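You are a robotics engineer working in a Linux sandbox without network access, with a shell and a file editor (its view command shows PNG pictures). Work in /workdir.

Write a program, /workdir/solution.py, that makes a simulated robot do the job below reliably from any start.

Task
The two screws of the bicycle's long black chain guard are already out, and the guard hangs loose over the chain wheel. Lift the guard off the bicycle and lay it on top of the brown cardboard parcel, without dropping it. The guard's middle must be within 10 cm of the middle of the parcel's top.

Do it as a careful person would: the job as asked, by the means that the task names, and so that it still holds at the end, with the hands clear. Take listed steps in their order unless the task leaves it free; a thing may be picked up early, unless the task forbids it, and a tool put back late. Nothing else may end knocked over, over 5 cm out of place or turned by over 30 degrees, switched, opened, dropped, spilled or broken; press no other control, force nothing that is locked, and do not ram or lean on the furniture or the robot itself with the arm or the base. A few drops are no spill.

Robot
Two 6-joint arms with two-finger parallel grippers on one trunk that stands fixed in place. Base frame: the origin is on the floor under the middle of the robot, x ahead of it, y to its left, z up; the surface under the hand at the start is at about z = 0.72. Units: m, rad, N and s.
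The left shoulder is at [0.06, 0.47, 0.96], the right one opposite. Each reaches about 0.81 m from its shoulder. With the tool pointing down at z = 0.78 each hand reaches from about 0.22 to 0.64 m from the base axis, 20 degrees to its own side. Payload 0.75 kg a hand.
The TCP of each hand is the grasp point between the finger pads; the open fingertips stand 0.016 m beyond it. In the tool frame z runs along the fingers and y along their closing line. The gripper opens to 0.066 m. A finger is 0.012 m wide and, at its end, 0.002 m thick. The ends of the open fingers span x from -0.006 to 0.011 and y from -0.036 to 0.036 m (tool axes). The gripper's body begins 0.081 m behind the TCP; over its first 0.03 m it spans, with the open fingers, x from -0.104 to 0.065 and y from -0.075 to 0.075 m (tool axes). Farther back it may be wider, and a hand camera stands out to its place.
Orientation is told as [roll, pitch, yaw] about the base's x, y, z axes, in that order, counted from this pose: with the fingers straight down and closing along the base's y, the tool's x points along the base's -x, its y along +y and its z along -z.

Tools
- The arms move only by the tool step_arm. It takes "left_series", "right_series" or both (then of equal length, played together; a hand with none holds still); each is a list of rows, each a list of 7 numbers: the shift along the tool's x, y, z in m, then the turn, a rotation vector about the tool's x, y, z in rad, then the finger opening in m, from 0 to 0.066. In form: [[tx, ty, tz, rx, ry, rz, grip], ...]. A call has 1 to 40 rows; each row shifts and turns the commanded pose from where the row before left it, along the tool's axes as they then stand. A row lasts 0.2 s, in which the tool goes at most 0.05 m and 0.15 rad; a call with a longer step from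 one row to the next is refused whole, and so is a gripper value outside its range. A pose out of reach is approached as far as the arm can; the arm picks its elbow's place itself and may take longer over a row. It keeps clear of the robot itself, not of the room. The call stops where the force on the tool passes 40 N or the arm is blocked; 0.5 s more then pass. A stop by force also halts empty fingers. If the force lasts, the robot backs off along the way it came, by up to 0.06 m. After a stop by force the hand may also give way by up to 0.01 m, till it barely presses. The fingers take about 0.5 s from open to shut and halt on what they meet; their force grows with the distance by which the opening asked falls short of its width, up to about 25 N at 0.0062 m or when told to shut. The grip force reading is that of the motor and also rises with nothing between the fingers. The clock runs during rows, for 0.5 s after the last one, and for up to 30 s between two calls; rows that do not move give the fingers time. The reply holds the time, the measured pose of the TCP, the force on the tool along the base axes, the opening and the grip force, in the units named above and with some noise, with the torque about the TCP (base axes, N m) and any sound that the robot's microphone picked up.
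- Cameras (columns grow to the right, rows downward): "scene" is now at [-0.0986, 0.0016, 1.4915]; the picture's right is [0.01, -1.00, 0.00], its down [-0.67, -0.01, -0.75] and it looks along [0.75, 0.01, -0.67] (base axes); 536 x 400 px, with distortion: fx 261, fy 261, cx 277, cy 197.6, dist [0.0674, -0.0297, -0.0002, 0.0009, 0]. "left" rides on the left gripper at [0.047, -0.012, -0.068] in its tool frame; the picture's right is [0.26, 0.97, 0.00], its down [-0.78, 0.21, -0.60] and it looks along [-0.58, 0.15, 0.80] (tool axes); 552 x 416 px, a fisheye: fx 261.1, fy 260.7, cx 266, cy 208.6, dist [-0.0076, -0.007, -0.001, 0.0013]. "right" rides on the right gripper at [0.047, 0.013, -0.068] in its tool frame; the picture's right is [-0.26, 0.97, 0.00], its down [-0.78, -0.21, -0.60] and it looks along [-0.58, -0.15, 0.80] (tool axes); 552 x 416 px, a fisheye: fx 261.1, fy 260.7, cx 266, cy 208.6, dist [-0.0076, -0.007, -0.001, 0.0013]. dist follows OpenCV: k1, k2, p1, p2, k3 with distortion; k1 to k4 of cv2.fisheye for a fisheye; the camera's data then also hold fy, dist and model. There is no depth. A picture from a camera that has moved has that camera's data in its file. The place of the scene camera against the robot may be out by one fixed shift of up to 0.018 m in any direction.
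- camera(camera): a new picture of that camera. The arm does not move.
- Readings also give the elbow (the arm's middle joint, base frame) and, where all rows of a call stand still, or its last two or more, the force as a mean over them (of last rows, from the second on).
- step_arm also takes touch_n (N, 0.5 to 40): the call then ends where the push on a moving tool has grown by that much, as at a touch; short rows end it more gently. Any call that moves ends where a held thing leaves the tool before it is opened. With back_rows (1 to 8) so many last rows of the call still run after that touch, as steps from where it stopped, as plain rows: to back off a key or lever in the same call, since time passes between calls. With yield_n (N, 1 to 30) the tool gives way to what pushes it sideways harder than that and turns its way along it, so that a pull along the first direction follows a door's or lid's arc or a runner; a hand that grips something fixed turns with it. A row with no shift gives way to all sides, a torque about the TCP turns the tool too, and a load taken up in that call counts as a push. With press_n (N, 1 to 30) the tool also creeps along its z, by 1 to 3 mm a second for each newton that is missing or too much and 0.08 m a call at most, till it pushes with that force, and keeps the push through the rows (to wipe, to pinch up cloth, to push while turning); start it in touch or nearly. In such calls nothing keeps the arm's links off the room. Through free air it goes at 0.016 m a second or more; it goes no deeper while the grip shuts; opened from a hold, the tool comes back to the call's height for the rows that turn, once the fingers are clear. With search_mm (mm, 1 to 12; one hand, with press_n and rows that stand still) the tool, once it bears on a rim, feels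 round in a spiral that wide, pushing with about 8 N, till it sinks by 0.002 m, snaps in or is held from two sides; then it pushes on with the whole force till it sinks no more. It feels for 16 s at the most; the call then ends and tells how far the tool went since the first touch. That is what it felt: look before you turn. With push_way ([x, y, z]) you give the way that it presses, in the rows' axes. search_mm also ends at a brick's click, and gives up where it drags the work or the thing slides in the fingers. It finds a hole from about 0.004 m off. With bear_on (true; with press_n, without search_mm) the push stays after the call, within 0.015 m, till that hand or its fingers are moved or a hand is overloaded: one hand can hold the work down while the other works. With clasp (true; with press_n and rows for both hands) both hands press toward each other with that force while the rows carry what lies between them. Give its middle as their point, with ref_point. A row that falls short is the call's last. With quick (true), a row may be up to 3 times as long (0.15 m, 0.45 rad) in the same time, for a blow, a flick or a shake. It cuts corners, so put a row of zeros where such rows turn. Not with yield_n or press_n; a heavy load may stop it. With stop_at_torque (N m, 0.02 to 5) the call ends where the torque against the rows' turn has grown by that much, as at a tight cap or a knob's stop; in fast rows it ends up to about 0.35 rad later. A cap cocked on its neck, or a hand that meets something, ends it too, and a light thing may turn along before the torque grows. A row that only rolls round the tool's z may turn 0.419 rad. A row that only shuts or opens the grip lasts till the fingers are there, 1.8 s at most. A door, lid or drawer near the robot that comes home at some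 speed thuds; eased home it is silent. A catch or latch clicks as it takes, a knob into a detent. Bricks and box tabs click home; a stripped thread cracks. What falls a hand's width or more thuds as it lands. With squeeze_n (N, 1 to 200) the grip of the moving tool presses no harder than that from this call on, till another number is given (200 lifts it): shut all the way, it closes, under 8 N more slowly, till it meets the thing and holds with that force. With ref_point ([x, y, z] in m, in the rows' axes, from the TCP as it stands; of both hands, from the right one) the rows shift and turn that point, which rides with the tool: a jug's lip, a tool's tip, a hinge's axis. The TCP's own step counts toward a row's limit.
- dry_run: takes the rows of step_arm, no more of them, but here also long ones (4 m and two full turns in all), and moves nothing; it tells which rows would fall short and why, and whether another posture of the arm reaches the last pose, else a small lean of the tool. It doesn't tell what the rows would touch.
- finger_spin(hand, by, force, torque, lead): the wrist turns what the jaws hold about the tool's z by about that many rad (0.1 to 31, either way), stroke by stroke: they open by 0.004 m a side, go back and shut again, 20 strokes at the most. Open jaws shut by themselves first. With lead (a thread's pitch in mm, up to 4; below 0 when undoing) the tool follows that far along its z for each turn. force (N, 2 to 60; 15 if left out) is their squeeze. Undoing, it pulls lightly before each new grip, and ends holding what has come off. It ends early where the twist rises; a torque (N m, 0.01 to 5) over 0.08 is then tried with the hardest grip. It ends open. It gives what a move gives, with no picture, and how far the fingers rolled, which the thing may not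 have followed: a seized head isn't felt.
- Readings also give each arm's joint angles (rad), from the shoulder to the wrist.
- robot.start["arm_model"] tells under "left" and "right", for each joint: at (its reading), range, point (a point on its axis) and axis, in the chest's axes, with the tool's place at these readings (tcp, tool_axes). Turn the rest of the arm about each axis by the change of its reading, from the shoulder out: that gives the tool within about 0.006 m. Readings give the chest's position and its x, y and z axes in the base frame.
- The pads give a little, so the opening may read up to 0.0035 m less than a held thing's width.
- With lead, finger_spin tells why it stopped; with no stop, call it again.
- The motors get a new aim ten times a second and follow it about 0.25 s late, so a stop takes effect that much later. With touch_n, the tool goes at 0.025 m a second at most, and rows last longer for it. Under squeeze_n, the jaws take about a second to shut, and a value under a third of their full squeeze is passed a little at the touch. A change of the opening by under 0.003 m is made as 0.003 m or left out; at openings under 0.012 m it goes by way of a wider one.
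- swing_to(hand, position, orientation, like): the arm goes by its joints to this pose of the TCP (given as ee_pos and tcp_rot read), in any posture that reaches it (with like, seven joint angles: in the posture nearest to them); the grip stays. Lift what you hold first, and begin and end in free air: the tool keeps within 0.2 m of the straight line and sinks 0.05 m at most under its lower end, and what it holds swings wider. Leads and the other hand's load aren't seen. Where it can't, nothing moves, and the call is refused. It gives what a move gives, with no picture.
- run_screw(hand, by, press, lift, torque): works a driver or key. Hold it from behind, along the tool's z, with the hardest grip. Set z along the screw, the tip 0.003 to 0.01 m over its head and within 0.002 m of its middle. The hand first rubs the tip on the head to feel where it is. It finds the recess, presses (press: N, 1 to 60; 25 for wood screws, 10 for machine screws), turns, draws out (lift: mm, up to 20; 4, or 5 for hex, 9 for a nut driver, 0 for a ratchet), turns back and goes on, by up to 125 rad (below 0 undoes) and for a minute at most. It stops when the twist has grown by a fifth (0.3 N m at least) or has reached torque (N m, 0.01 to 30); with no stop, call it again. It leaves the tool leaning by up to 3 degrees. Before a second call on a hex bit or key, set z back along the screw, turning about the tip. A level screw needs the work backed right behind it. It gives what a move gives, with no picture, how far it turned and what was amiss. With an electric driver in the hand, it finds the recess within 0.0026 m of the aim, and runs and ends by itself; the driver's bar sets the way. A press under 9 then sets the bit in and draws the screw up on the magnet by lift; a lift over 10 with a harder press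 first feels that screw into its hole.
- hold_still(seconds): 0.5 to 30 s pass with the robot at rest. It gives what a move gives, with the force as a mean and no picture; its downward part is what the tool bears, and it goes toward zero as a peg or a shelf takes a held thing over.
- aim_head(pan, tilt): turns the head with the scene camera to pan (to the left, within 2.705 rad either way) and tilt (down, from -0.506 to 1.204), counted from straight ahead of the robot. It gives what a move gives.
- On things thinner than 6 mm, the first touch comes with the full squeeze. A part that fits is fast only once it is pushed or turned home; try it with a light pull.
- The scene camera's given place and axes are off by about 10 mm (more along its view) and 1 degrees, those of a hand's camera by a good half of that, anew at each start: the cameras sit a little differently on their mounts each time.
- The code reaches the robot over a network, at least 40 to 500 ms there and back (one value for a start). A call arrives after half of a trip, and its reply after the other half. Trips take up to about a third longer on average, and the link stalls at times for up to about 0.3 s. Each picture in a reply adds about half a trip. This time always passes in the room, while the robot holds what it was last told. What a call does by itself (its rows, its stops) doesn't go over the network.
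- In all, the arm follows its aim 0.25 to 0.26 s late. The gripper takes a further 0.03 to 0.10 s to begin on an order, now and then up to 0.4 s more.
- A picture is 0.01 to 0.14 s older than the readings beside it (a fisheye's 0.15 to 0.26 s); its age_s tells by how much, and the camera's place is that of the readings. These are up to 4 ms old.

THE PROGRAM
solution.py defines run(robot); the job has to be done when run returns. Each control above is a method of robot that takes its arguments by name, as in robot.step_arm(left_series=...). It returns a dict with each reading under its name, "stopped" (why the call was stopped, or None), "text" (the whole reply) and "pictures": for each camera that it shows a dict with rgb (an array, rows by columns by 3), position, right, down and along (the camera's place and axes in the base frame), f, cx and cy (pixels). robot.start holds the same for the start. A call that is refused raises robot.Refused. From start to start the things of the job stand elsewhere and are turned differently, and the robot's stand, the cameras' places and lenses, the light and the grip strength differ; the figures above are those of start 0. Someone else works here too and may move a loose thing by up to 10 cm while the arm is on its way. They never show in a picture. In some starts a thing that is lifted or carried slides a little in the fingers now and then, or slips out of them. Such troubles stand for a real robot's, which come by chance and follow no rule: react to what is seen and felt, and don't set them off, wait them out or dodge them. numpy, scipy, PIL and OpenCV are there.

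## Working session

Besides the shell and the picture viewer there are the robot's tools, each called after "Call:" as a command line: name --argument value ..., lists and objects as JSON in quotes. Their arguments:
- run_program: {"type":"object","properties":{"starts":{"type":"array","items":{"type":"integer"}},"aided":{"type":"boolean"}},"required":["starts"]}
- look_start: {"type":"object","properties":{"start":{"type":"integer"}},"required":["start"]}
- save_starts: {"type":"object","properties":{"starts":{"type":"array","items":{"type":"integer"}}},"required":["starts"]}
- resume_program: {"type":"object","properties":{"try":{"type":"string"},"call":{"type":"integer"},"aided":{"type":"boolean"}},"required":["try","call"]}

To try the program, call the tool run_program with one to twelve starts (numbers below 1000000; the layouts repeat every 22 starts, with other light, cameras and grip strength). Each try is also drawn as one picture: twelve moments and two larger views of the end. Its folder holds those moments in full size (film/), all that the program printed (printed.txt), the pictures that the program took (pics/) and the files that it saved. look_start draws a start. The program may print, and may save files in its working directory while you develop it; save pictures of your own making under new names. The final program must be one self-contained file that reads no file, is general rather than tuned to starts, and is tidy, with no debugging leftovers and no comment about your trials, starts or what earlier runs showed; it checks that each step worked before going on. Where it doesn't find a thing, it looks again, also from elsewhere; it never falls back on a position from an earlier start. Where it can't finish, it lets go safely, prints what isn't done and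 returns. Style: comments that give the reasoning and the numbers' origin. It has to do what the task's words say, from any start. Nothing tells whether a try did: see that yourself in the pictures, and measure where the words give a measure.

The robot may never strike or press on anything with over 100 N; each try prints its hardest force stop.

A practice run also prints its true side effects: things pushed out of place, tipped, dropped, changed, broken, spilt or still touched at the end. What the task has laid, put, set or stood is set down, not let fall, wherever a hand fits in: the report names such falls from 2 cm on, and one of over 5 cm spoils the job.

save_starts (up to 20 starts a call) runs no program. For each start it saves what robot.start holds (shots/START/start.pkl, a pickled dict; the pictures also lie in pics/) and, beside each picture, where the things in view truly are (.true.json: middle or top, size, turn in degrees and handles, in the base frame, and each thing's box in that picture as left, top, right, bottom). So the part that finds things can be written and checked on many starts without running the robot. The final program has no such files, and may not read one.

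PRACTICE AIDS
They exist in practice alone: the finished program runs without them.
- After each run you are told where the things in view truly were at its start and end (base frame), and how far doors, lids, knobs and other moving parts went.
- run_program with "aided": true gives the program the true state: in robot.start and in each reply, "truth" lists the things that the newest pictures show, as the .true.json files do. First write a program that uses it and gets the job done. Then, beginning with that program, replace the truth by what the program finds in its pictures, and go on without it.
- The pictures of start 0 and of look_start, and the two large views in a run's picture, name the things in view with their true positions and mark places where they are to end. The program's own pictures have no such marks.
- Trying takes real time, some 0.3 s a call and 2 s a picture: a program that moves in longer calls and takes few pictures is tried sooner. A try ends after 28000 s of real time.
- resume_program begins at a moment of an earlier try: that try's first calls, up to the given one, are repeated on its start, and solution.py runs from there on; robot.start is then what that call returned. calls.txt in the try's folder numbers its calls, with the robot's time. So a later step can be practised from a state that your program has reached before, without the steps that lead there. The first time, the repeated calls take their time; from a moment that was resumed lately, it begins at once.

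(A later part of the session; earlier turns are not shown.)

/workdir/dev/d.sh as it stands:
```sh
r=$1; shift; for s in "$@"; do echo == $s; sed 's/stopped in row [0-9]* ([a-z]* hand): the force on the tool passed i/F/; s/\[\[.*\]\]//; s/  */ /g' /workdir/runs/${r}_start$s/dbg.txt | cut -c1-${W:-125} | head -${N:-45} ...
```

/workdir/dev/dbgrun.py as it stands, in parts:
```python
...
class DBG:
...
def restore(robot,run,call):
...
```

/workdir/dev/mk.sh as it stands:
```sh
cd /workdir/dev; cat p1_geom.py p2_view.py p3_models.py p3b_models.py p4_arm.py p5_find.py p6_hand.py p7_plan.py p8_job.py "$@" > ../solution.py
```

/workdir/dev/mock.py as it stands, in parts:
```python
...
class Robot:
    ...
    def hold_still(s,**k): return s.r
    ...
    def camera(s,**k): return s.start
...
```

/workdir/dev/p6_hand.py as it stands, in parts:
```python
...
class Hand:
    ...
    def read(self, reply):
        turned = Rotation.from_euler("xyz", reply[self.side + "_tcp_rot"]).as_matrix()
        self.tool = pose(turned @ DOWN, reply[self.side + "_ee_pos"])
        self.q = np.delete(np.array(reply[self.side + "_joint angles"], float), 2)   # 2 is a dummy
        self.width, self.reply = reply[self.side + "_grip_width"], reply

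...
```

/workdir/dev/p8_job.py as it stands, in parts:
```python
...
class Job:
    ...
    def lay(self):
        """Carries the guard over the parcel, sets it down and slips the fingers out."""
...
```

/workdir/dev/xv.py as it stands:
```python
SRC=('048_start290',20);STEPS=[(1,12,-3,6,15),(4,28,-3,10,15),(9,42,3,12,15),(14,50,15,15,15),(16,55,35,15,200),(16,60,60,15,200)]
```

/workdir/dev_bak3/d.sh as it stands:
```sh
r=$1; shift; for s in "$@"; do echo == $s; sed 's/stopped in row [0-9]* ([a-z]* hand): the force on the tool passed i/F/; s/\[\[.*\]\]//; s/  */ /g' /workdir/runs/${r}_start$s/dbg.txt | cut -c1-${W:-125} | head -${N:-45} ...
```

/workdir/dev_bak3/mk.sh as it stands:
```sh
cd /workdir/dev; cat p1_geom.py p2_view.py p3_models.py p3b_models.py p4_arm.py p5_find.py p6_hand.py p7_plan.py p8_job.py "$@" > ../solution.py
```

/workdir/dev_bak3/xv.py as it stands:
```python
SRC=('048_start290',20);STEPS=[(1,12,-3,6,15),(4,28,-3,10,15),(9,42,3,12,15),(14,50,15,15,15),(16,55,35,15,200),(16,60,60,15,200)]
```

Call:
run_program --starts '[484,486,490,492,494,495,497,499]'

```text
start 484: the program ran to its end; ended at 228 s after 94 calls; force stops 5, the hardest at 40 N; side effects: none; picture: runs/059_start484/film.png
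truly, at the start (base frame, m): chain guard middle [0.605, 0.323, 1.022], turned -92.0 degrees; parcel middle [0.441, -0.056, 0.795], turned 61.0 degrees; rear guard bracket middle [0.599, 0.437, 1.11], turned to 0.0 degrees (shut 0.0, open 0.0); right pedal middle [0.512, 0.332, 0.942], turned to 0.0 degrees (shut 0.0, open 360.0); front wheel middle [0.622, -0.421, 1.063], turned to -0.6 degrees (shut 0.0, open 360.0); rear sprocket middle [0.615, 0.697, 1.112], turned to -2.3 degrees (shut 0.0, open 360.0); rear brake stirrup middle [0.659, 0.342, 1.053], slid to -0.0 (shut 0.0, open 0.004); rear wheel middle [0.662, 0.697, 1.112], turned to 0.0 degrees (shut 0.0, open 360.0); flat screwdriver middle [0.406, -0.474, 0.731], turned -30.0 degrees
truly, at the end (base frame, m): chain guard middle [0.438, -0.057, 0.885], turned 23.0 degrees; parcel middle [0.441, -0.056, 0.795], turned 61.0 degrees; rear guard bracket middle [0.6, 0.437, 1.11], turned to -0.0 degrees (shut 0.0, open 0.0); right pedal middle [0.512, 0.33, 0.941], turned to 0.0 degrees (shut 0.0, open 360.0); rear sprocket middle [0.615, 0.697, 1.113], turned to -3.9 degrees (shut 0.0, open 360.0); front wheel middle [0.622, -0.421, 1.063], turned to -0.6 degrees (shut 0.0, open 360.0); rear brake stirrup middle [0.659, 0.342, 1.053], slid to -0.0 (shut 0.0, open 0.004); spray bottle trigger middle [0.48, -0.733, 0.945], turned to -0.0 degrees (shut 0.0, open 20.0); rear wheel middle [0.662, 0.697, 1.112], turned to 0.0 degrees (shut 0.0, open 360.0)
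truly, parts that move: rear guard bracket turns from 0 (shut) to 0 (open) degrees: 0 at the start, 0 to 0 on the way, -0 at the end; right pedal turns from 0 (shut) to 360 (open) degrees: 0 at the start, 0 to 0 on the way, 0 at the end; front wheel turns from 0 (shut) to 360 (open) degrees: -0.6 at the start, -0.6 to -0.6 on the way, -0.6 at the end; rear sprocket turns from 0 (shut) to 360 (open) degrees: -2.3 at the start, -3.9 to -2.3 on the way, -3.9 at the end; rear brake stirrup slides from 0 (shut) to 4 (open) mm: -0 at the start, -0 to -0 on the way, -0 at the end; rear wheel turns from 0 (shut) to 360 (open) degrees: 0 at the start, 0 to 0 on the way, 0 at the end; pedal crank turns from 0 (shut) to 360 (open) degrees: -1 at the start, -1.6 to -1 on the way, -1.6 at the end; stand catch turns from 0 (shut) to 90 (open) degrees: -0 at the start, -0 to -0 on the way, -0 at the end
Setback: the arm stopped: stopped in row 6 (right hand): the force on the tool passed its limit at 40 N (the readings are from after the stop); the commanded pose is now the measured one
Not done: the guard was not seen lying on the parcel.

start 486: the program ran to its end; ended at 126 s after 51 calls; force stops 0; side effects: none; picture: runs/059_start486/film.png
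truly, at the start (base frame, m): chain guard middle [0.555, 0.273, 1.022], turned -92.0 degrees; parcel middle [0.486, -0.033, 0.795], turned 112.0 degrees; rear guard bracket middle [0.549, 0.387, 1.11], turned to 0.0 degrees (shut 0.0, open 0.0); front wheel middle [0.572, -0.471, 1.063], turned to -0.6 degrees (shut 0.0, open 360.0); rear sprocket middle [0.565, 0.647, 1.112], turned to -2.3 degrees (shut 0.0, open 360.0); right pedal middle [0.462, 0.282, 0.942], turned to 0.0 degrees (shut 0.0, open 360.0); rear wheel middle [0.612, 0.647, 1.112], turned to 0.0 degrees (shut 0.0, open 360.0); rear brake stirrup middle [0.609, 0.292, 1.053], slid to -0.0 (shut 0.0, open 0.004); front brake stirrup middle [0.589, -0.298, 1.407], slid to -0.0 (shut 0.0, open 0.004); flat screwdriver middle [0.356, -0.524, 0.731], turned -30.0 degrees; bicycle middle [0.612, 0.374, 1.34], turned -90.0 degrees; bicycle stand middle [0.611, 0.63, 0.887], turned to -0.0 degrees (shut 0.0, open 72.0)
truly, at the end (base frame, m): chain guard middle [0.477, -0.036, 0.866], turned 120.0 degrees; parcel middle [0.486, -0.033, 0.795], turned 112.0 degrees; rear guard bracket middle [0.549, 0.387, 1.11], turned to -0.0 degrees (shut 0.0, open 0.0); front wheel middle [0.572, -0.471, 1.062], turned to -0.6 degrees (shut 0.0, open 360.0); rear sprocket middle [0.565, 0.647, 1.112], turned to -5.0 degrees (shut 0.0, open 360.0); right pedal middle [0.462, 0.279, 0.939], turned to 0.0 degrees (shut 0.0, open 360.0); rear wheel middle [0.612, 0.647, 1.112], turned to 0.0 degrees (shut 0.0, open 360.0); rear brake stirrup middle [0.609, 0.292, 1.053], slid to -0.0 (shut 0.0, open 0.004); front brake stirrup middle [0.588, -0.298, 1.406], slid to -0.0 (shut 0.0, open 0.004); flat screwdriver middle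 [0.356, -0.524, 0.731], turned -30.0 degrees; bicycle middle [0.612, 0.374, 1.34], turned -90.0 degrees
truly, parts that move: rear guard bracket turns from 0 (shut) to 0 (open) degrees: 0 at the start, 0 to 0 on the way, -0 at the end; front wheel turns from 0 (shut) to 360 (open) degrees: -0.6 at the start, -0.6 to -0.6 on the way, -0.6 at the end; rear sprocket turns from 0 (shut) to 360 (open) degrees: -2.3 at the start, -5 to -2.3 on the way, -5 at the end; right pedal turns from 0 (shut) to 360 (open) degrees: 0 at the start, 0 to 0 on the way, 0 at the end; rear wheel turns from 0 (shut) to 360 (open) degrees: 0 at the start, 0 to 0 on the way, 0 at the end; rear brake stirrup slides from 0 (shut) to 4 (open) mm: -0 at the start, -0 to -0 on the way, -0 at the end; front brake stirrup slides from 0 (shut) to 4 (open) mm: -0 at the start, -0 to -0 on the way, -0 at the end; bicycle stand turns from 0 (shut) to 72 (open) degrees: -0 at the start, -0 to -0 on the way, -0 at the end
The guard lies on the parcel.

start 490: the program ran to its end; ended at 111 s after 50 calls; force stops 0; side effects: none; picture: runs/059_start490/film.png
truly, at the start (base frame, m): chain guard middle [0.655, 0.273, 1.022], turned -92.0 degrees; parcel middle [0.466, -0.122, 0.795], turned -155.0 degrees; rear guard bracket middle [0.649, 0.387, 1.11], turned to 0.0 degrees (shut 0.0, open 0.0); front wheel middle [0.672, -0.471, 1.063], turned to -0.6 degrees (shut 0.0, open 360.0); right pedal middle [0.562, 0.282, 0.942], turned to 0.0 degrees (shut 0.0, open 360.0); stand catch middle [0.63, 0.681, 1.092], turned to -0.0 degrees (shut 0.0, open 90.0); rear sprocket middle [0.665, 0.647, 1.112], turned to -2.3 degrees (shut 0.0, open 360.0); flat screwdriver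 middle [0.456, -0.524, 0.731], turned -30.0 degrees; rear wheel middle [0.712, 0.647, 1.112], turned to 0.0 degrees (shut 0.0, open 360.0)
truly, at the end (base frame, m): chain guard middle [0.446, -0.119, 0.866], turned 27.0 degrees; parcel middle [0.466, -0.122, 0.795], turned -155.0 degrees; rear guard bracket middle [0.65, 0.387, 1.11], turned to -0.0 degrees (shut 0.0, open 0.0); front wheel middle [0.672, -0.471, 1.063], turned to -0.6 degrees (shut 0.0, open 360.0); right pedal middle [0.562, 0.281, 0.941], turned to 0.0 degrees (shut 0.0, open 360.0); rear sprocket middle [0.665, 0.647, 1.113], turned to -3.7 degrees (shut 0.0, open 360.0); spray bottle trigger middle [0.53, -0.783, 0.945], turned to -0.0 degrees (shut 0.0, open 20.0); flat screwdriver middle [0.456, -0.524, 0.731], turned -30.0 degrees
truly, parts that move: rear guard bracket turns from 0 (shut) to 0 (open) degrees: 0 at the start, 0 to 0 on the way, -0 at the end; front wheel turns from 0 (shut) to 360 (open) degrees: -0.6 at the start, -0.6 to -0.6 on the way, -0.6 at the end; right pedal turns from 0 (shut) to 360 (open) degrees: 0 at the start, 0 to 0 on the way, 0 at the end; stand catch turns from 0 (shut) to 90 (open) degrees: -0 at the start, -0 to -0 on the way, -0 at the end; rear sprocket turns from 0 (shut) to 360 (open) degrees: -2.3 at the start, -3.7 to -2.3 on the way, -3.7 at the end; rear wheel turns from 0 (shut) to 360 (open) degrees: 0 at the start, 0 to 0 on the way, 0 at the end; rear brake stirrup slides from 0 (shut) to 4 (open) mm: -0 at the start, -0 to -0 on the way, -0 at the end; pedal crank turns from 0 (shut) to 360 (open) degrees: -1 at the start, -1.5 to -1 on the way, -1.5 at the end
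The guard lies on the parcel.

start 492: the program ran to its end; ended at 154 s after 51 calls; force stops 0; side effects: none; picture: runs/059_start492/film.png
truly, at the start (base frame, m): chain guard middle [0.452, -0.411, 0.905], turned -146.0 degrees; parcel middle [0.578, -0.226, 0.795], turned -111.0 degrees; front guard bracket middle [0.395, -0.534, 1.087], turned to -0.0 degrees (shut 0.0, open 0.0); long brake rod middle [0.357, -0.616, 1.269], slid to -0.0 (shut -0.001, open 0.005); pedal crank middle [0.493, -0.494, 1.058], turned to -54.6 degrees (shut 0.0, open 360.0); right pedal middle [0.387, -0.407, 0.88], turned to 56.1 degrees (shut 0.0, open 360.0); rear brake stirrup middle [0.603, -0.399, 1.053], slid to -0.0 (shut 0.0, open 0.004); left pedal middle [0.617, -0.599, 1.236], turned to 0.4 degrees (shut 0.0, open 360.0); upper bell crank middle [0.259, -0.715, 1.423], turned to -0.0 degrees (shut -3.0, open 15.0); rear guard bracket middle [0.628, -0.289, 1.11], turned to -0.0 degrees (shut 0.0, open 0.0); front brake stirrup middle [0.171, -0.8, 1.406], slid to -0.0 (shut 0.0, open 0.004); bicycle middle [0.663, -0.343, 1.34], turned -135.0 degrees
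truly, at the end (base frame, m): chain guard middle [0.55, -0.192, 0.885], turned -170.0 degrees; parcel middle [0.578, -0.226, 0.795], turned -111.0 degrees; front guard bracket middle [0.395, -0.534, 1.087], turned to -0.0 degrees (shut 0.0, open 0.0); long brake rod middle [0.357, -0.616, 1.269], slid to -0.0 (shut -0.001, open 0.005); pedal crank middle [0.493, -0.494, 1.058], turned to -52.6 degrees (shut 0.0, open 360.0); right pedal middle [0.392, -0.403, 0.88], turned to 69.9 degrees (shut 0.0, open 360.0); rear brake stirrup middle [0.603, -0.399, 1.053], slid to -0.0 (shut 0.0, open 0.004); left pedal middle [0.613, -0.604, 1.236], turned to 0.4 degrees (shut 0.0, open 360.0); rear guard bracket middle [0.628, -0.289, 1.11], turned to -0.0 degrees (shut 0.0, open 0.0); bicycle middle [0.663, -0.343, 1.34], turned -135.0 degrees
truly, parts that move: front guard bracket turns from 0 (shut) to 0 (open) degrees: -0 at the start, -0 to -0 on the way, -0 at the end; long brake rod slides from -1 (shut) to 5 (open) mm: -0 at the start, -0 to -0 on the way, -0 at the end; pedal crank turns from 0 (shut) to 360 (open) degrees: -54.6 at the start, -54.6 to -52.4 on the way, -52.6 at the end; right pedal turns from 0 (shut) to 360 (open) degrees: 56.1 at the start, 56.1 to 71.8 on the way, 69.9 at the end; rear brake stirrup slides from 0 (shut) to 4 (open) mm: -0 at the start, -0 to -0 on the way, -0 at the end; left pedal turns from 0 (shut) to 360 (open) degrees: 0.4 at the start, 0.4 to 0.4 on the way, 0.4 at the end; upper bell crank turns from -3 (shut) to 15 (open) degrees: -0 at the start, -0 to -0 on the way, -0 at the end; rear guard bracket turns from 0 (shut) to 0 (open) degrees: -0 at the start, -0 to -0 on the way, -0 at the end
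The guard lies on the parcel.

start 494: the program ran to its end; ended at 120 s after 48 calls; force stops 0; side effects: none; picture: runs/059_start494/film.png
truly, at the start (base frame, m): chain guard middle [0.605, 0.323, 1.022], turned -92.0 degrees; parcel middle [0.463, -0.063, 0.795], turned -39.0 degrees; rear guard bracket middle [0.599, 0.437, 1.11], turned to 0.0 degrees (shut 0.0, open 0.0); right pedal middle [0.512, 0.332, 0.942], turned to 0.0 degrees (shut 0.0, open 360.0); front wheel middle [0.622, -0.421, 1.063], turned to -0.6 degrees (shut 0.0, open 360.0); rear sprocket middle [0.615, 0.697, 1.112], turned to -2.3 degrees (shut 0.0, open 360.0); rear brake stirrup middle [0.659, 0.342, 1.053], slid to -0.0 (shut 0.0, open 0.004); rear wheel middle [0.662, 0.697, 1.112], turned to 0.0 degrees (shut 0.0, open 360.0); flat screwdriver middle [0.406, -0.474, 0.731], turned -30.0 degrees
truly, at the end (base frame, m): chain guard middle [0.444, -0.006, 0.885], turned 27.0 degrees; parcel middle [0.463, -0.063, 0.795], turned -39.0 degrees; rear guard bracket middle [0.599, 0.437, 1.11], turned to -0.0 degrees (shut 0.0, open 0.0); front wheel middle [0.622, -0.421, 1.062], turned to -0.6 degrees (shut 0.0, open 360.0); right pedal middle [0.512, 0.331, 0.941], turned to 0.0 degrees (shut 0.0, open 360.0); spray bottle trigger middle [0.48, -0.733, 0.945], turned to -0.0 degrees (shut 0.0, open 20.0); rear sprocket middle [0.615, 0.697, 1.112], turned to -3.6 degrees (shut 0.0, open 360.0); rear brake stirrup middle [0.659, 0.342, 1.053], slid to -0.0 (shut 0.0, open 0.004); flat screwdriver middle [0.406, -0.474, 0.731], turned -30.0 degrees; rear wheel middle [0.662, 0.697, 1.112], turned to 0.0 degrees (shut 0.0, open 360.0)
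truly, parts that move: rear guard bracket turns from 0 (shut) to 0 (open) degrees: 0 at the start, 0 to 0 on the way, -0 at the end; right pedal turns from 0 (shut) to 360 (open) degrees: 0 at the start, 0 to 0 on the way, 0 at the end; front wheel turns from 0 (shut) to 360 (open) degrees: -0.6 at the start, -0.6 to -0.6 on the way, -0.6 at the end; rear sprocket turns from 0 (shut) to 360 (open) degrees: -2.3 at the start, -3.7 to -2.3 on the way, -3.6 at the end; rear brake stirrup slides from 0 (shut) to 4 (open) mm: -0 at the start, -0 to -0 on the way, -0 at the end; rear wheel turns from 0 (shut) to 360 (open) degrees: 0 at the start, 0 to 0 on the way, 0 at the end; pedal crank turns from 0 (shut) to 360 (open) degrees: -1 at the start, -1.5 to -1 on the way, -1.5 at the end; bicycle stand turns from 0 (shut) to 72 (open) degrees: -0 at the start, -0 to -0 on the way, -0 at the end
The guard lies on the parcel.

start 495: the program ran to its end; ended at 190 s after 73 calls; force stops 0; side effects: none; picture: runs/059_start495/film.png
truly, at the start (base frame, m): chain guard middle [0.555, 0.173, 1.022], turned -92.0 degrees; parcel middle [0.457, -0.117, 0.795], turned 155.0 degrees; stand catch middle [0.53, 0.581, 1.092], turned to -0.0 degrees (shut 0.0, open 90.0); rear sprocket middle [0.565, 0.547, 1.112], turned to -2.3 degrees (shut 0.0, open 360.0); front wheel middle [0.572, -0.571, 1.063], turned to -0.6 degrees (shut 0.0, open 360.0); rear guard bracket middle [0.549, 0.287, 1.11], turned to 0.0 degrees (shut 0.0, open 0.0); rear wheel middle [0.612, 0.547, 1.112], turned to 0.0 degrees (shut 0.0, open 360.0); front brake stirrup middle [0.589, -0.398, 1.407], slid to -0.0 (shut 0.0, open 0.004); right pedal middle [0.462, 0.182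, 0.942], turned to 0.0 degrees (shut 0.0, open 360.0); bicycle stand middle [0.611, 0.53, 0.887], turned to -0.0 degrees (shut 0.0, open 72.0); rear brake stirrup middle [0.609, 0.192, 1.053], slid to -0.0 (shut 0.0, open 0.004); upper bell crank middle [0.59, -0.275, 1.423], turned to -0.0 degrees (shut -3.0, open 15.0); flat screwdriver middle [0.356, -0.624, 0.731], turned -30.0 degrees
truly, at the end (base frame, m): chain guard middle [0.469, -0.124, 0.885], turned 148.0 degrees; parcel middle [0.457, -0.117, 0.795], turned 155.0 degrees; stand catch middle [0.53, 0.581, 1.092], turned to -0.0 degrees (shut 0.0, open 90.0); rear sprocket middle [0.565, 0.547, 1.112], turned to -3.7 degrees (shut 0.0, open 360.0); front wheel middle [0.572, -0.571, 1.062], turned to -0.6 degrees (shut 0.0, open 360.0); rear guard bracket middle [0.549, 0.287, 1.11], turned to -0.0 degrees (shut 0.0, open 0.0); rear wheel middle [0.612, 0.547, 1.112], turned to 0.0 degrees (shut 0.0, open 360.0); front brake stirrup middle [0.588, -0.398, 1.406], slid to -0.0 (shut 0.0, open 0.004); right pedal middle [0.462, 0.181, 0.941], turned to 0.0 degrees (shut 0.0, open 360.0); bicycle stand middle [0.611, 0.53, 0.887], turned to -0.0 degrees (shut 0.0, open 72.0); rear brake stirrup middle [0.609, 0.192, 1.053], slid to -0.0 (shut 0.0, open 0.004); rear guard screw middle [0.35, -0.45, 0.727], turned -90.0 degrees; front guard screw middle [0.35, -0.5, 0.727], turned -90.0 degrees
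truly, parts that move: stand catch turns from 0 (shut) to 90 (open) degrees: -0 at the start, -0 to -0 on the way, -0 at the end; rear sprocket turns from 0 (shut) to 360 (open) degrees: -2.3 at the start, -3.7 to -2.3 on the way, -3.7 at the end; front wheel turns from 0 (shut) to 360 (open) degrees: -0.6 at the start, -0.6 to -0.6 on the way, -0.6 at the end; rear guard bracket turns from 0 (shut) to 0 (open) degrees: 0 at the start, 0 to 0 on the way, -0 at the end; rear wheel turns from 0 (shut) to 360 (open) degrees: 0 at the start, 0 to 0 on the way, 0 at the end; front brake stirrup slides from 0 (shut) to 4 (open) mm: -0 at the start, -0 to -0 on the way, -0 at the end; right pedal turns from 0 (shut) to 360 (open) degrees: 0 at the start, 0 to 0 on the way, 0 at the end; bicycle stand turns from 0 (shut) to 72 (open) degrees: -0 at the start, -0 to -0 on the way, -0 at the end
The guard lies on the parcel.

start 497: the program ran to its end; ended at 185 s after 73 calls; force stops 7, the hardest at 40 N; side effects: none; picture: runs/059_start497/film.png
truly, at the start (base frame, m): chain guard middle [0.705, 0.223, 1.022], turned -92.0 degrees; parcel middle [0.526, -0.08, 0.795], turned -2.0 degrees; stand catch middle [0.68, 0.631, 1.092], turned to -0.0 degrees (shut 0.0, open 90.0); rear guard bracket middle [0.699, 0.337, 1.11], turned to 0.0 degrees (shut 0.0, open 0.0); front wheel middle [0.722, -0.521, 1.063], turned to -0.6 degrees (shut 0.0, open 360.0); rear sprocket middle [0.715, 0.597, 1.112], turned to -2.3 degrees (shut 0.0, open 360.0); right pedal middle [0.612, 0.232, 0.942], turned to 0.0 degrees (shut 0.0, open 360.0)
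truly, at the end (base frame, m): chain guard middle [0.543, -0.067, 0.885], turned 166.0 degrees; parcel middle [0.526, -0.08, 0.795], turned -2.0 degrees; stand catch middle [0.68, 0.631, 1.092], turned to -0.0 degrees (shut 0.0, open 90.0); rear guard bracket middle [0.699, 0.337, 1.11], turned to -0.0 degrees (shut 0.0, open 0.0); front wheel middle [0.721, -0.521, 1.062], turned to -0.6 degrees (shut 0.0, open 360.0); rear sprocket middle [0.715, 0.597, 1.112], turned to -88.7 degrees (shut 0.0, open 360.0)
truly, parts that move: stand catch turns from 0 (shut) to 90 (open) degrees: -0 at the start, -0 to -0 on the way, -0 at the end; rear guard bracket turns from 0 (shut) to 0 (open) degrees: 0 at the start, 0 to 0 on the way, -0 at the end; front wheel turns from 0 (shut) to 360 (open) degrees: -0.6 at the start, -0.6 to -0.5 on the way, -0.6 at the end; rear sprocket turns from 0 (shut) to 360 (open) degrees: -2.3 at the start, -88.7 to -2.3 on the way, -88.7 at the end; right pedal turns from 0 (shut) to 360 (open) degrees: 0 at the start, 0 to 0 on the way, 0 at the end; rear brake stirrup slides from 0 (shut) to 4 (open) mm: -0 at the start, -0 to -0 on the way, -0 at the end; pedal crank turns from 0 (shut) to 360 (open) degrees: -1 at the start, -37 to -1 on the way, -37 at the end; rear wheel turns from 0 (shut) to 360 (open) degrees: 0 at the start, 0 to 0 on the way, 0 at the end
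The guard lies on the parcel.

start 499: the program ran to its end; ended at 127 s after 52 calls; force stops 0; side effects: none; picture: runs/059_start499/film.png
truly, at the start (base frame, m): chain guard middle [0.555, 0.273, 1.022], turned -92.0 degrees; parcel middle [0.485, 0.047, 0.795], turned -37.0 degrees; rear guard bracket middle [0.549, 0.387, 1.11], turned to 0.0 degrees (shut 0.0, open 0.0); front wheel middle [0.572, -0.471, 1.063], turned to -0.6 degrees (shut 0.0, open 360.0); rear sprocket middle [0.565, 0.647, 1.112], turned to -2.3 degrees (shut 0.0, open 360.0); right pedal middle [0.462, 0.282, 0.942], turned to 0.0 degrees (shut 0.0, open 360.0); rear wheel middle [0.612, 0.647, 1.112], turned to 0.0 degrees (shut 0.0, open 360.0); rear brake stirrup middle [0.609, 0.292, 1.053], slid to -0.0 (shut 0.0, open 0.004); front brake stirrup middle [0.589, -0.298, 1.407], slid to -0.0 (shut 0.0, open 0.004); flat screwdriver middle [0.356, -0.524, 0.731], turned -30.0 degrees; front guard screw middle [0.35, -0.4, 0.727], turned -90.0 degrees; bicycle middle [0.612, 0.374, 1.34], turned -90.0 degrees; bicycle stand middle [0.611, 0.63, 0.887], turned to -0.0 degrees (shut 0.0, open 72.0); rear guard screw middle [0.35, -0.35, 0.727], turned -90.0 degrees; pedal crank middle [0.599, 0.147, 1.058], turned to -1.0 degrees (shut 0.0, open 360.0)
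truly, at the end (base frame, m): chain guard middle [0.465, 0.049, 0.866], turned 129.0 degrees; parcel middle [0.485, 0.047, 0.795], turned -37.0 degrees; rear guard bracket middle [0.549, 0.387, 1.11], turned to 0.0 degrees (shut 0.0, open 0.0); front wheel middle [0.571, -0.471, 1.062], turned to -0.6 degrees (shut 0.0, open 360.0); rear sprocket middle [0.565, 0.647, 1.112], turned to -5.7 degrees (shut 0.0, open 360.0); right pedal middle [0.462, 0.279, 0.939], turned to 0.0 degrees (shut 0.0, open 360.0); rear wheel middle [0.611, 0.647, 1.112], turned to 0.0 degrees (shut 0.0, open 360.0); rear brake stirrup middle [0.609, 0.292, 1.053], slid to -0.0 (shut 0.0, open 0.004); front brake stirrup middle [0.588, -0.298, 1.406], slid to -0.0 (shut 0.0, open 0.004); flat screwdriver middle [0.356, -0.524, 0.731], turned -30.0 degrees; bicycle middle [0.612, 0.374, 1.34], turned -90.0 degrees
truly, parts that move: rear guard bracket turns from 0 (shut) to 0 (open) degrees: 0 at the start, 0 to 0 on the way, 0 at the end; front wheel turns from 0 (shut) to 360 (open) degrees: -0.6 at the start, -0.6 to -0.6 on the way, -0.6 at the end; rear sprocket turns from 0 (shut) to 360 (open) degrees: -2.3 at the start, -5.8 to -2.3 on the way, -5.7 at the end; right pedal turns from 0 (shut) to 360 (open) degrees: 0 at the start, 0 to 0 on the way, 0 at the end; rear wheel turns from 0 (shut) to 360 (open) degrees: 0 at the start, 0 to 0 on the way, 0 at the end; rear brake stirrup slides from 0 (shut) to 4 (open) mm: -0 at the start, -0 to -0 on the way, -0 at the end; front brake stirrup slides from 0 (shut) to 4 (open) mm: -0 at the start, -0 to -0 on the way, -0 at the end; bicycle stand turns from 0 (shut) to 72 (open) degrees: -0 at the start, -0 to -0 on the way, -0 at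 the end
The guard lies on the parcel.
```

```bash
cd /workdir/dev; N=70 W=150 sh d.sh 059 484; N=24 W=150 sh d.sh 059 497
```

```text
== 484
[0] survey [ 590 322 1035] [432 -61] s2.00 z-0.28 cr221
pick left E 39 [1.8 1.9 1.4 2.2 1.8]
[1] see 0.88 57,127,113
[2] see 0.86 51,111,103
[3] see 0.75 49,93,27
[4] see 0.74 43,67,14
#21 grip
 [-1 -2 -7] [ 1 1 -1] w35
 [-2 -3 -3] [ 1 0 -1] w34
 [1 2 9] [-2 -1 1] w30
 [ 0 -1 3] [-1 0 0] w30
 [1 0 3] [0 0 0] w30
 [0 1 2] [0 0 0] w30
#30 lay
[5] hold 0.94 47,55,1 z-13,-99,-6
[6] parcel 1.00 [ 0.443 -0.055 0.87 ] tilt0
cost 1.8
place c1.8 at[ 0 0 -1] roll35 yaw-36
[7] parcel 1.00 [ 0.443 -0.056 0.87 ] tilt0
[8] hold 0.91 46,56,1 z-12,-99,-3
place c1.5 at[0 0 1] roll40 yaw-36
 [ 1 0 -1] [0 0 0] w30
 [-1 1 0] [0 0 0] w58
 [-1 0 0] [0 0 0] w58
 [-1 -2 -6] [0 0 0] w58
 [0 0 0] [0 0 0] w58
[9] survey [416 27 883] [442 -56] s1.74 z-1.00 cr221
pick right F 49 [1.2]
[10] see 0.81 -40,104,-110
[11] see 1.00 -11,54,-48
#67 lay
[12] hold 0.81 6,54,-11 z41,-1,91
[13] parcel 1.00 [ 0.442 -0.056 0.87 ] tilt0
cost 0.7
place c0.7 at[ 0 0 15] roll180 yaw-36
 ! t159 n11 row 5 F e95 p[525 -39 939] q[0.78, 0.83, 0.71, -0.12, 1.23, 0.3] f[-24 -24 -10]
 ! t164 n20 row 6 F e86 p[529 -45 939] q[0.78, 0.83, 0.73, -0.13, 1.22, 0.32] f[-24 -25 -10]
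 ! t171 n19 row 6 F e83 p[530 -50 940] q[0.77, 0.81, 0.76, -0.14, 1.21, 0.33] f[-23 -24 -10]
 ! t177 n19 row 6 F e83 p[529 -53 934] q[0.77, 0.8, 0.79, -0.13, 1.19, 0.33] f[-22 -23 -10]
SETBACK the arm stopped: Fts limit at 40 N (the readings a
#76 lay
[14] hold 0.84 6,54,-11 z41,-1,91
[15] parcel 1.00 [ 0.442 -0.056 0.87 ] tilt0
cost 0.6
place c0.6 at[ 0 0 15] roll180 yaw-36
 ! t192 n10 row 5 F e77 p[528 -58 941] q[0.76, 0.77, 0.83, -0.13, 1.17, 0.35] f[-22 -23 -10]
[16] parcel 1.00 [ 0.442 -0.056 0.87 ] tilt0
[17] hold 0.83 6,54,-11 z41,-1,91
place c0.6 at[ 0 0 15] roll180 yaw-36
 [-1 1 -2] [0 0 0] w3
 [ 2 -1 0] [0 0 0] w34
 [0 1 1] [1 0 0] w34
 [-1 -1 0] [0 0 0] w34
 [0 0 0] [0 0 0] w34
== 497
[0] survey [ 710 208 1030] [531 -97] s2.00 z-0.29 cr221
pick left E 74 [3.5 3.7 4.1 4.3]
[1] see 0.84 14,92,104
[2] see 0.82 22,86,28
[3] see 0.81 35,60,16
#18 grip
 ! t40 n7 e70 p[ 685 192 1084] q[0.29, 0.6, 1.01, 0.84, 0.61, -1.71] f[ 2 4 -15]
 [ 3 2 -23] [1 2 0] w42
 ! t41 n4 e70 p[ 685 192 1084] q[0.29, 0.59, 1.01, 0.84, 0.61, -1.7] f[ 7 3 -15]
 ! t43 n9 e92 p[ 685 192 1085] q[0.3, 0.59, 1.0, 0.81, 0.6, -1.67] f[ 12 7 -20]
 [ 10 10 -33] [1 3 1] w41
 ! t46 n14 row 9 F e107 p[ 684 192 1084] q[0.3, 0.59, 1.01, 0.79, 0.61, -1.65] f[-6 2 1]
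 ! t50 n24 row 21 F e62 p[ 682 193 1085] q[0.3, 0.58, 1.02, 0.77, 0.6, -1.63] f[-4 0 -1]
 stopped in row 21 (left hand): the force on the tool passed [ 17 15 -46] [2 3 2] w40
 ! t53 n16 row 9 F e75 p[ 679 194 1085] q[0.3, 0.56, 1.04, 0.76, 0.6, -1.63] f[-1 0 -1]
 ! t59 n29 e73 p[ 675 194 1088] q[0.31, 0.55, 1.04, 0.74, 0.61, -1.62] f[ 29 1 -12]
 [ 19 18 -53] [3 3 1] w35
 ! t60 n17 row 4 F e115 p[ 672 195 1088] q[0.31, 0.54, 1.06, 0.74, 0.61, -1.64] f[-12 3 -4]
 ! t66 n31 row 23 F e68 p[ 660 195 1091] q[0.32, 0.49, 1.14, 0.75, 0.57, -1.7] f[-14 2 -8]
 ! t71 n27 row 26 F e55 p[ 652 188 1101] q[0.33, 0.46, 1.16, 0.77, 0.56, -1.7] f[-1 -1 -1]
 [ 14 10 -40] [4 1 0] w32
 ! t77 n15 row 4 F e97 p[ 647 187 1100] q[0.34, 0.45, 1.18, 0.76, 0.56, -1.69] f[-17 5 -6]
 [ 6 -2 -16] [0 2 0] w31
#33 lay
```

```bash
cd /workdir/dev; cat x3.py; cat v.sh; cat u.sh; cat vm.py | head -30; ls /workdir/runs/059_start484 /workdir/runs/059_start484/film
```

```text
def run(robot):
    j,(h,fam,n)=restore(robot,*SRC);B=j.bicycle;g0=h.tool;A=np.array([B[:3,0],unit(Z-j.guard[2,2]*j.guard[:3,2]),-B[:3,1]]);R=np.array([B[:3,0],-B[:3,1],Z])
    def tr():
        t={t['name']:t for t in robot.camera(camera='scene')['truth']};return t['chain guard'],t.get('pedal crank',{}).get('now')
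    c0=np.array(tr()[0]['centre']);Hand.send=_send;sq=None
    for a,u,w,un,s in STEPS:
        if s!=sq: h.grip(0,s);sq=s
        Rr=turn(-np.radians(un)*j.guard[:3,0]);goal=pose(Rr@g0[:3,:3],g0[:3,3]+np.array([a,u,w])/1000@A)
        st=h.slide(goal,Hand.SLOW);g,cr=tr()
        note([a,u,w,un,s],'F' if st else '-','hand',np.round(1000*np.linalg.solve(A.T,h.tool[:3,3]-g0[:3,3])).astype(int),f'w{h.width*1000:.0f} f{np.linalg.norm(h.reply[h.side+"_contact_force"]):.0f}','g(ah,out,z)',np.round(1000*R@(g['centre']-c0)).astype(int),g['yaw'],g['tilt'],g['foot_top_z'],cr)
echo "SRC=('$1',$2);STEPS=$3" > xv.py; sh mk.sh dbgrun.py x3.py xv.py
# unhook summary: steps after "#n grip"
r=$1; shift; for s in "$@"; do echo == $s; sed 's/stopped in row [0-9]* ([a-z]* hand): the force on the tool passed i/F/; s/\[\[.*\]\]//; s/  */ /g' /workdir/runs/${r}_start$s/dbg.txt | awk '/^pick/{print} /grip$/{f=1;next} /#.* lay/{f=0} f&&/^ !/{n++;next} f{print "  !"n+0, $0;n=0} /SETBACK/&&!f{print}' | cut -c1-100 | head -${N:-16}; done
from data import *
import sys,glob
ims=[]
for a in sys.argv[1:]:
    r,s,idx=a.split(':');L=pickle.load(open(f'../runs/{int(r):03d}_start{s}/log.pkl','rb'))
    for i in map(int,idx.split(',')):
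        h,lens,place,us,N=L[i][:5];v=View(lens);v.place=place;m=L[i][5] if len(L[i])>5 else 'guard';m={'guard':GUARD,'lit':LIT_GUARD,'parcel':PARCEL,'bike':BICYCLE}[m]
        ims.append(draw(v,[(apply(N,m.edges(apply(inverse(N),v.eye))[::2,0]),(0,255,0))] if N is not None else [],mask=False,text=f'{s}:{i} {h if isinstance(h,str) else ""}'))
save(mont(ims,min(3,len(ims)),(520,392)))
/workdir/runs/059_start484:
calls.txt
dbg.txt
film
film.png
log.pkl
pics
printed.txt
snaps.pkl
solution.py

/workdir/runs/059_start484/film:
00_0s.png
01_11s.png
02_29s.png
03_46s.png
04_75s.png
05_93s.png
06_109s.png
07_125s.png
08_151s.png
09_177s.png
10_201s.png
11_228s.png
```

View /workdir/runs/059_start484/film.png

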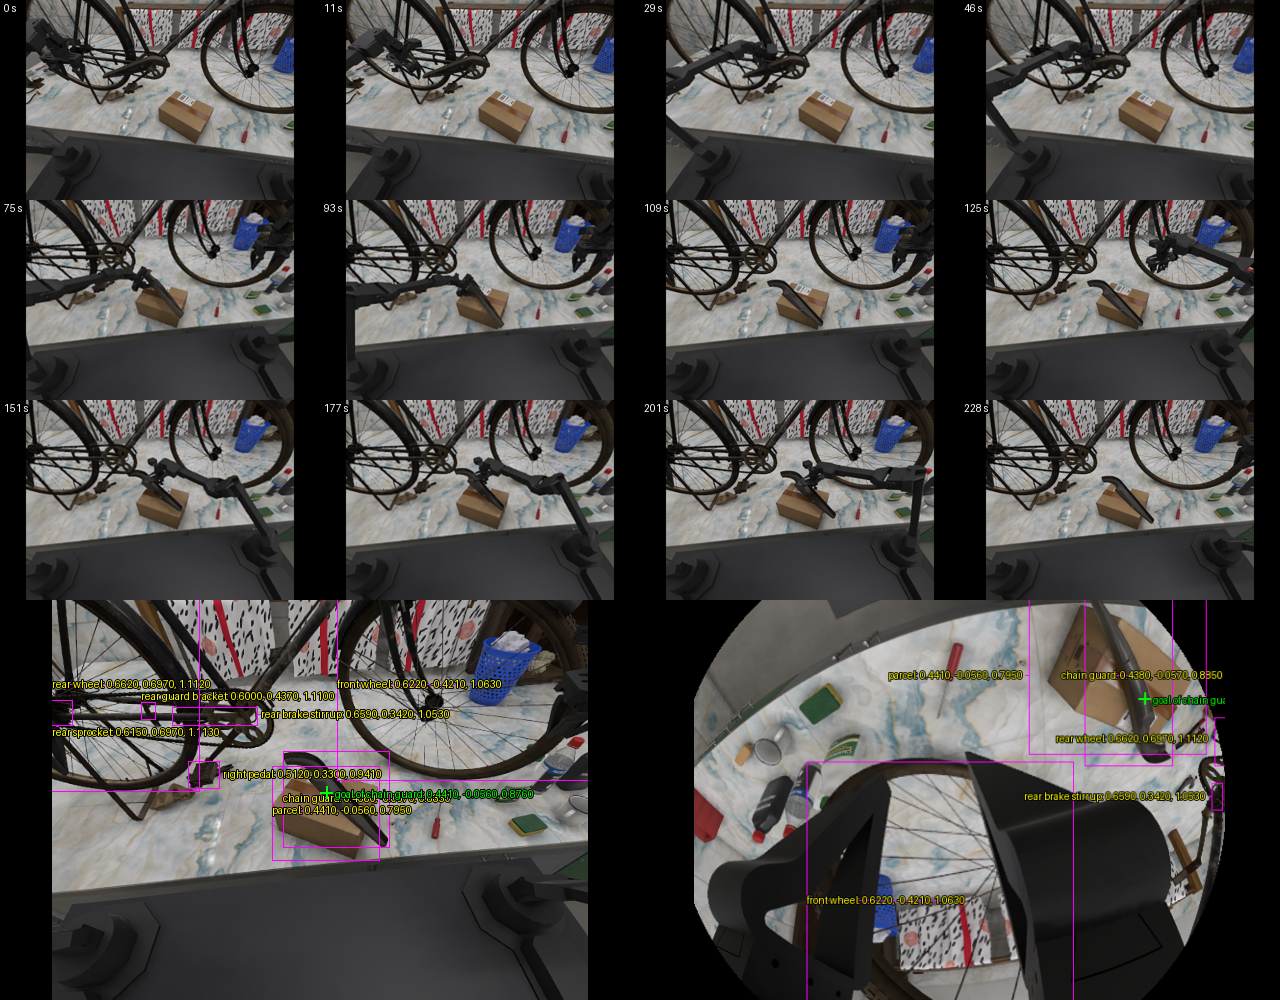

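```bash
cd /workdir/runs; python3 - <<'E'
import glob,re
for d in sorted(glob.glob('0[45]*_start*')):
    try: L=open(d+'/dbg.txt').read().split('\n')
    except: continue
    last=None;hold=None;steps=[]
    for l in L:
        if ' hold ' in l: hold=l.split('hold')[1]
        if l.startswith('place'): last=l;steps=[]
        elif last and re.match(r' \[',l): steps.append(re.sub(r' +',' ',l.split('] [')[0]).strip(' ['))
        if 'survey' in l and last:
            m=re.search(r'survey \[(.*?)\] \[(.*?)\] s(\S+) z(\S+)',l)
            if m and 'roll' in last and int(re.search(r'roll(\d+)',last)[1])<90:
                g=[int(x) for x in m[1].split()];p=[int(x) for x in m[2].split()]
                print(d[:3],d[9:],hold,re.sub(r' +',' ',last[last.index('at'):]),'|',g[0]-p[0],g[1]-p[1],'z',m[4],'|',steps[:1],steps[3:4])
            last=None
E
```

```text
Traceback (most recent call last):
  File "<stdin>", line 12, in <module>
TypeError: 'NoneType' object is not subscriptable
```

```bash
cd /workdir/runs; cat > ../dev/flip.py <<'E'
import glob,re,sys
for d in sorted(glob.glob('/workdir/runs/*_start*')):
    if int(d.split('/')[-1][:3])<int(sys.argv[1]): continue
    try: L=open(d+'/dbg.txt').read().split('\n')
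    except: continue
    last=None;hold=None;steps=[];d=d.split('/')[-1]
    for l in L:
        if ' hold ' in l: hold=l.split('hold')[1]
        if l.startswith('place'): last=l;steps=[]
        elif last and re.match(r' \[',l): steps.append(re.sub(r' +',' ',l.split('] [')[0]).strip(' ['))
        if 'survey' in l and last:
            m=re.search(r'survey \[(.*?)\] \[(.*?)\] s(\S+) z(\S+)',l);r=re.search(r'roll(\d+)',last)
            if m and r and int(r[1])<90:
                g=[int(x) for x in m[1].split()];p=[int(x) for x in m[2].split()]
                print(d[:3],d[9:],hold,re.sub(r' +',' ',last[last.index('at'):]),'|',g[0]-p[0],g[1]-p[1],'z',m[4],'|',steps[:1],steps[3:4])
            last=None
E
python3 ../dev/flip.py 30
```

```text
057 400  0.94 45,58,1 z11,-99,-1 at[-20 20 1] roll40 yaw12 | -42 -5 z 0.91 | ['-2 -1 -1'] ['1 -1 3']
057 449  0.74 41,55,3 z21,-98,-4 at[-20 20 -1] roll35 yaw-12 | -57 46 z -1.00 | ['3 -1 14'] ['-5 0 -10']
058 474  0.89 45,60,1 z18,-98,-10 at[-20 20 -1] roll35 yaw-12 | -8 -14 z 0.92 | ['0 -3 7'] ['1 1 -4']
058 476  0.85 46,60,1 z16,-99,-6 at[ 0 20 -1] roll35 yaw-120 | -9 -33 z 0.92 | ['0 -2 5'] ['2 -1 0']
059 484  0.91 46,56,1 z-12,-99,-3 at[0 0 1] roll40 yaw-36 | -26 83 z -1.00 | ['1 0 -1'] ['-1 -2 -6']
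059 486  0.92 42,59,1 z-50,-86,-5 at[ 0 0 -5] roll25 yaw12 | -6 -5 z 0.93 | ['0 -1 1'] ['3 2 4']
059 490  0.90 49,55,1 z-6,-100,-3 at[-20 20 -1] roll35 yaw-0 | -22 4 z 0.93 | ['1 -2 1'] ['1 0 -1']
059 494  0.84 48,59,1 z-1,-100,-1 at[ 0 0 -1] roll35 yaw-120 | -14 61 z -1.00 | ['0 0 4'] ['-1 0 -5']
059 499  0.86 46,63,1 z-23,-97,6 at[ 0 0 -3] roll30 yaw-12 | -22 1 z 0.94 | ['1 -1 5'] ['2 1 4']
```

```bash
cd /workdir/dev; cat > x4.py <<'E'
def run(robot):
    j,_=restore(robot,*SRC);st=DBG.step;h=j.holder
    def s(job,hand,goal,stopped):
        st(job,hand,goal,stopped);robot.hold_still(seconds=.5);robot.camera(camera=hand.side)
    DBG.step=s
    j.lay()
E
echo "SRC=('059_start484',30)" > xv.py; sh mk.sh dbgrun.py x4.py xv.py; grep -n '#' ../runs/059_start494/dbg.txt ../runs/057_start449/dbg.txt
```

```text
../runs/059_start494/dbg.txt:6:#18 grip
../runs/059_start494/dbg.txt:13:#27 lay
../runs/057_start449/dbg.txt:7:#20 grip
../runs/057_start449/dbg.txt:14:#45 grip
../runs/057_start449/dbg.txt:29:#66 lay
```

Call:
resume_program --try "runs/059_start484" --call 30 --aided true

```text
start 484: the program ran to its end; ended at 107 s after 31 calls; force stops 0; side effects: none; picture: runs/060_start484/film.png
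truly, at the start (base frame, m): chain guard middle [0.605, 0.323, 1.022], turned -92.0 degrees; parcel middle [0.441, -0.056, 0.795], turned 61.0 degrees; rear guard bracket middle [0.599, 0.437, 1.11], turned to 0.0 degrees (shut 0.0, open 0.0); right pedal middle [0.512, 0.332, 0.942], turned to 0.0 degrees (shut 0.0, open 360.0); front wheel middle [0.622, -0.421, 1.063], turned to -0.6 degrees (shut 0.0, open 360.0); rear sprocket middle [0.615, 0.697, 1.112], turned to -2.3 degrees (shut 0.0, open 360.0); rear brake stirrup middle [0.659, 0.342, 1.053], slid to -0.0 (shut 0.0, open 0.004); rear wheel middle [0.662, 0.697, 1.112], turned to 0.0 degrees (shut 0.0, open 360.0); flat screwdriver middle [0.406, -0.474, 0.731], turned -30.0 degrees
truly, at the end (base frame, m): chain guard middle [0.41, 0.024, 0.885], turned 31.0 degrees; parcel middle [0.441, -0.056, 0.795], turned 61.0 degrees; front guard bracket middle [0.608, 0.1, 1.087], turned to 0.0 degrees (shut 0.0, open 0.0); lower bell crank middle [0.638, 0.134, 1.101], turned to -0.0 degrees (shut -1.0, open 5.0); pedal crank middle [0.649, 0.197, 1.058], turned to -1.6 degrees (shut 0.0, open 360.0); right pedal middle [0.512, 0.33, 0.941], turned to 0.0 degrees (shut 0.0, open 360.0); long brake rod middle [0.639, 0.015, 1.269], slid to -0.0 (shut -0.001, open 0.005); front wheel middle [0.622, -0.421, 1.063], turned to -0.6 degrees (shut 0.0, open 360.0); spray bottle trigger middle [0.48, -0.733, 0.945], turned to -0.0 degrees (shut 0.0, open 20.0); rear brake stirrup middle [0.659, 0.342, 1.053], slid to -0.0 (shut 0.0, open 0.004); left pedal middle [0.811, 0.064, 1.176], turned to 0.0 degrees (shut 0.0, open 360.0); flat screwdriver middle [0.406, -0.474, 0.731], turned -30.0 degrees
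truly, parts that move: rear guard bracket turns from 0 (shut) to 0 (open) degrees: 0 at the start, 0 to 0 on the way, -0 at the end; right pedal turns from 0 (shut) to 360 (open) degrees: 0 at the start, 0 to 0 on the way, 0 at the end; front wheel turns from 0 (shut) to 360 (open) degrees: -0.6 at the start, -0.6 to -0.6 on the way, -0.6 at the end; rear sprocket turns from 0 (shut) to 360 (open) degrees: -2.3 at the start, -3.9 to -2.3 on the way, -3.9 at the end; rear brake stirrup slides from 0 (shut) to 4 (open) mm: -0 at the start, -0 to -0 on the way, -0 at the end; rear wheel turns from 0 (shut) to 360 (open) degrees: 0 at the start, 0 to 0 on the way, 0 at the end; pedal crank turns from 0 (shut) to 360 (open) degrees: -1 at the start, -1.6 to -1 on the way, -1.6 at the end; long brake rod slides from -1 (shut) to 5 (open) mm: -0 at the start, -0 to -0 on the way, -0 at the end
```

```bash
cd /workdir/runs/060_start484; cat dbg.txt; ls pics | grep -v json | tail -14; cd /workdir/dev; cat > pm.py <<'E'
import sys,cv2,numpy as np,glob
fs=sorted(glob.glob(f'/workdir/runs/{sys.argv[1]}*/pics/*{sys.argv[2]}.png'))[int(sys.argv[3]):]
ims=[cv2.resize(cv2.imread(f),(440,332)) for f in fs]
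g=float(sys.argv[4]) if len(sys.argv)>4 else .6
ims=[np.uint8(255*(i/255.)**g) for i in ims]
while len(ims)%3: ims.append(0*ims[0])
cv2.imwrite('/workdir/pics/a.jpg',np.vstack([np.hstack(ims[i:i+3]) for i in range(0,len(ims),3)]))
E
python3 pm.py 060 left -6
```

```text
#0 lay
[0] hold 0.94 47,55,1 z-13,-99,-5
[1] parcel 1.00 [ 0.443 -0.055  0.87 ] tilt0
cost 1.8
place c1.8 at[ 0  0 -1] roll35 yaw-36
[2] parcel 1.00 [ 0.443 -0.056  0.87 ] tilt0
[3] hold 0.90 46,56,1 z-12,-99,-3
place c1.5 at[0 0 1] roll40 yaw-36
 [ 0 -1 -1] [ 0 -1  0] w30 [450 -55 872] 27 40 [0.817, 0.926] cr-1.6
 [ 1  2 -1] [0 0 0] w58 [451 -53 868] 26 42 [0.799, 0.936] cr-1.6
 [-1 -1  0] [0 0 0] w58 [451 -58 868] 29 43 [0.798, 0.938] cr-1.6
 [-2 -1 -4] [0 1 0] w58 [439 -28 867] 31 40 [0.8, 0.935] cr-1.6
 [0 0 0] [0 0 0] w58 [410  24 885] 31 180 [0.87, 0.901] cr-1.6
042_left.png
044_scene.png
048_scene.png
050_left.png
055_scene.png
057_left.png
059_scene.png
061_left.png
063_scene.png
065_left.png
067_scene.png
069_left.png
071_scene.png
073_left.png
```

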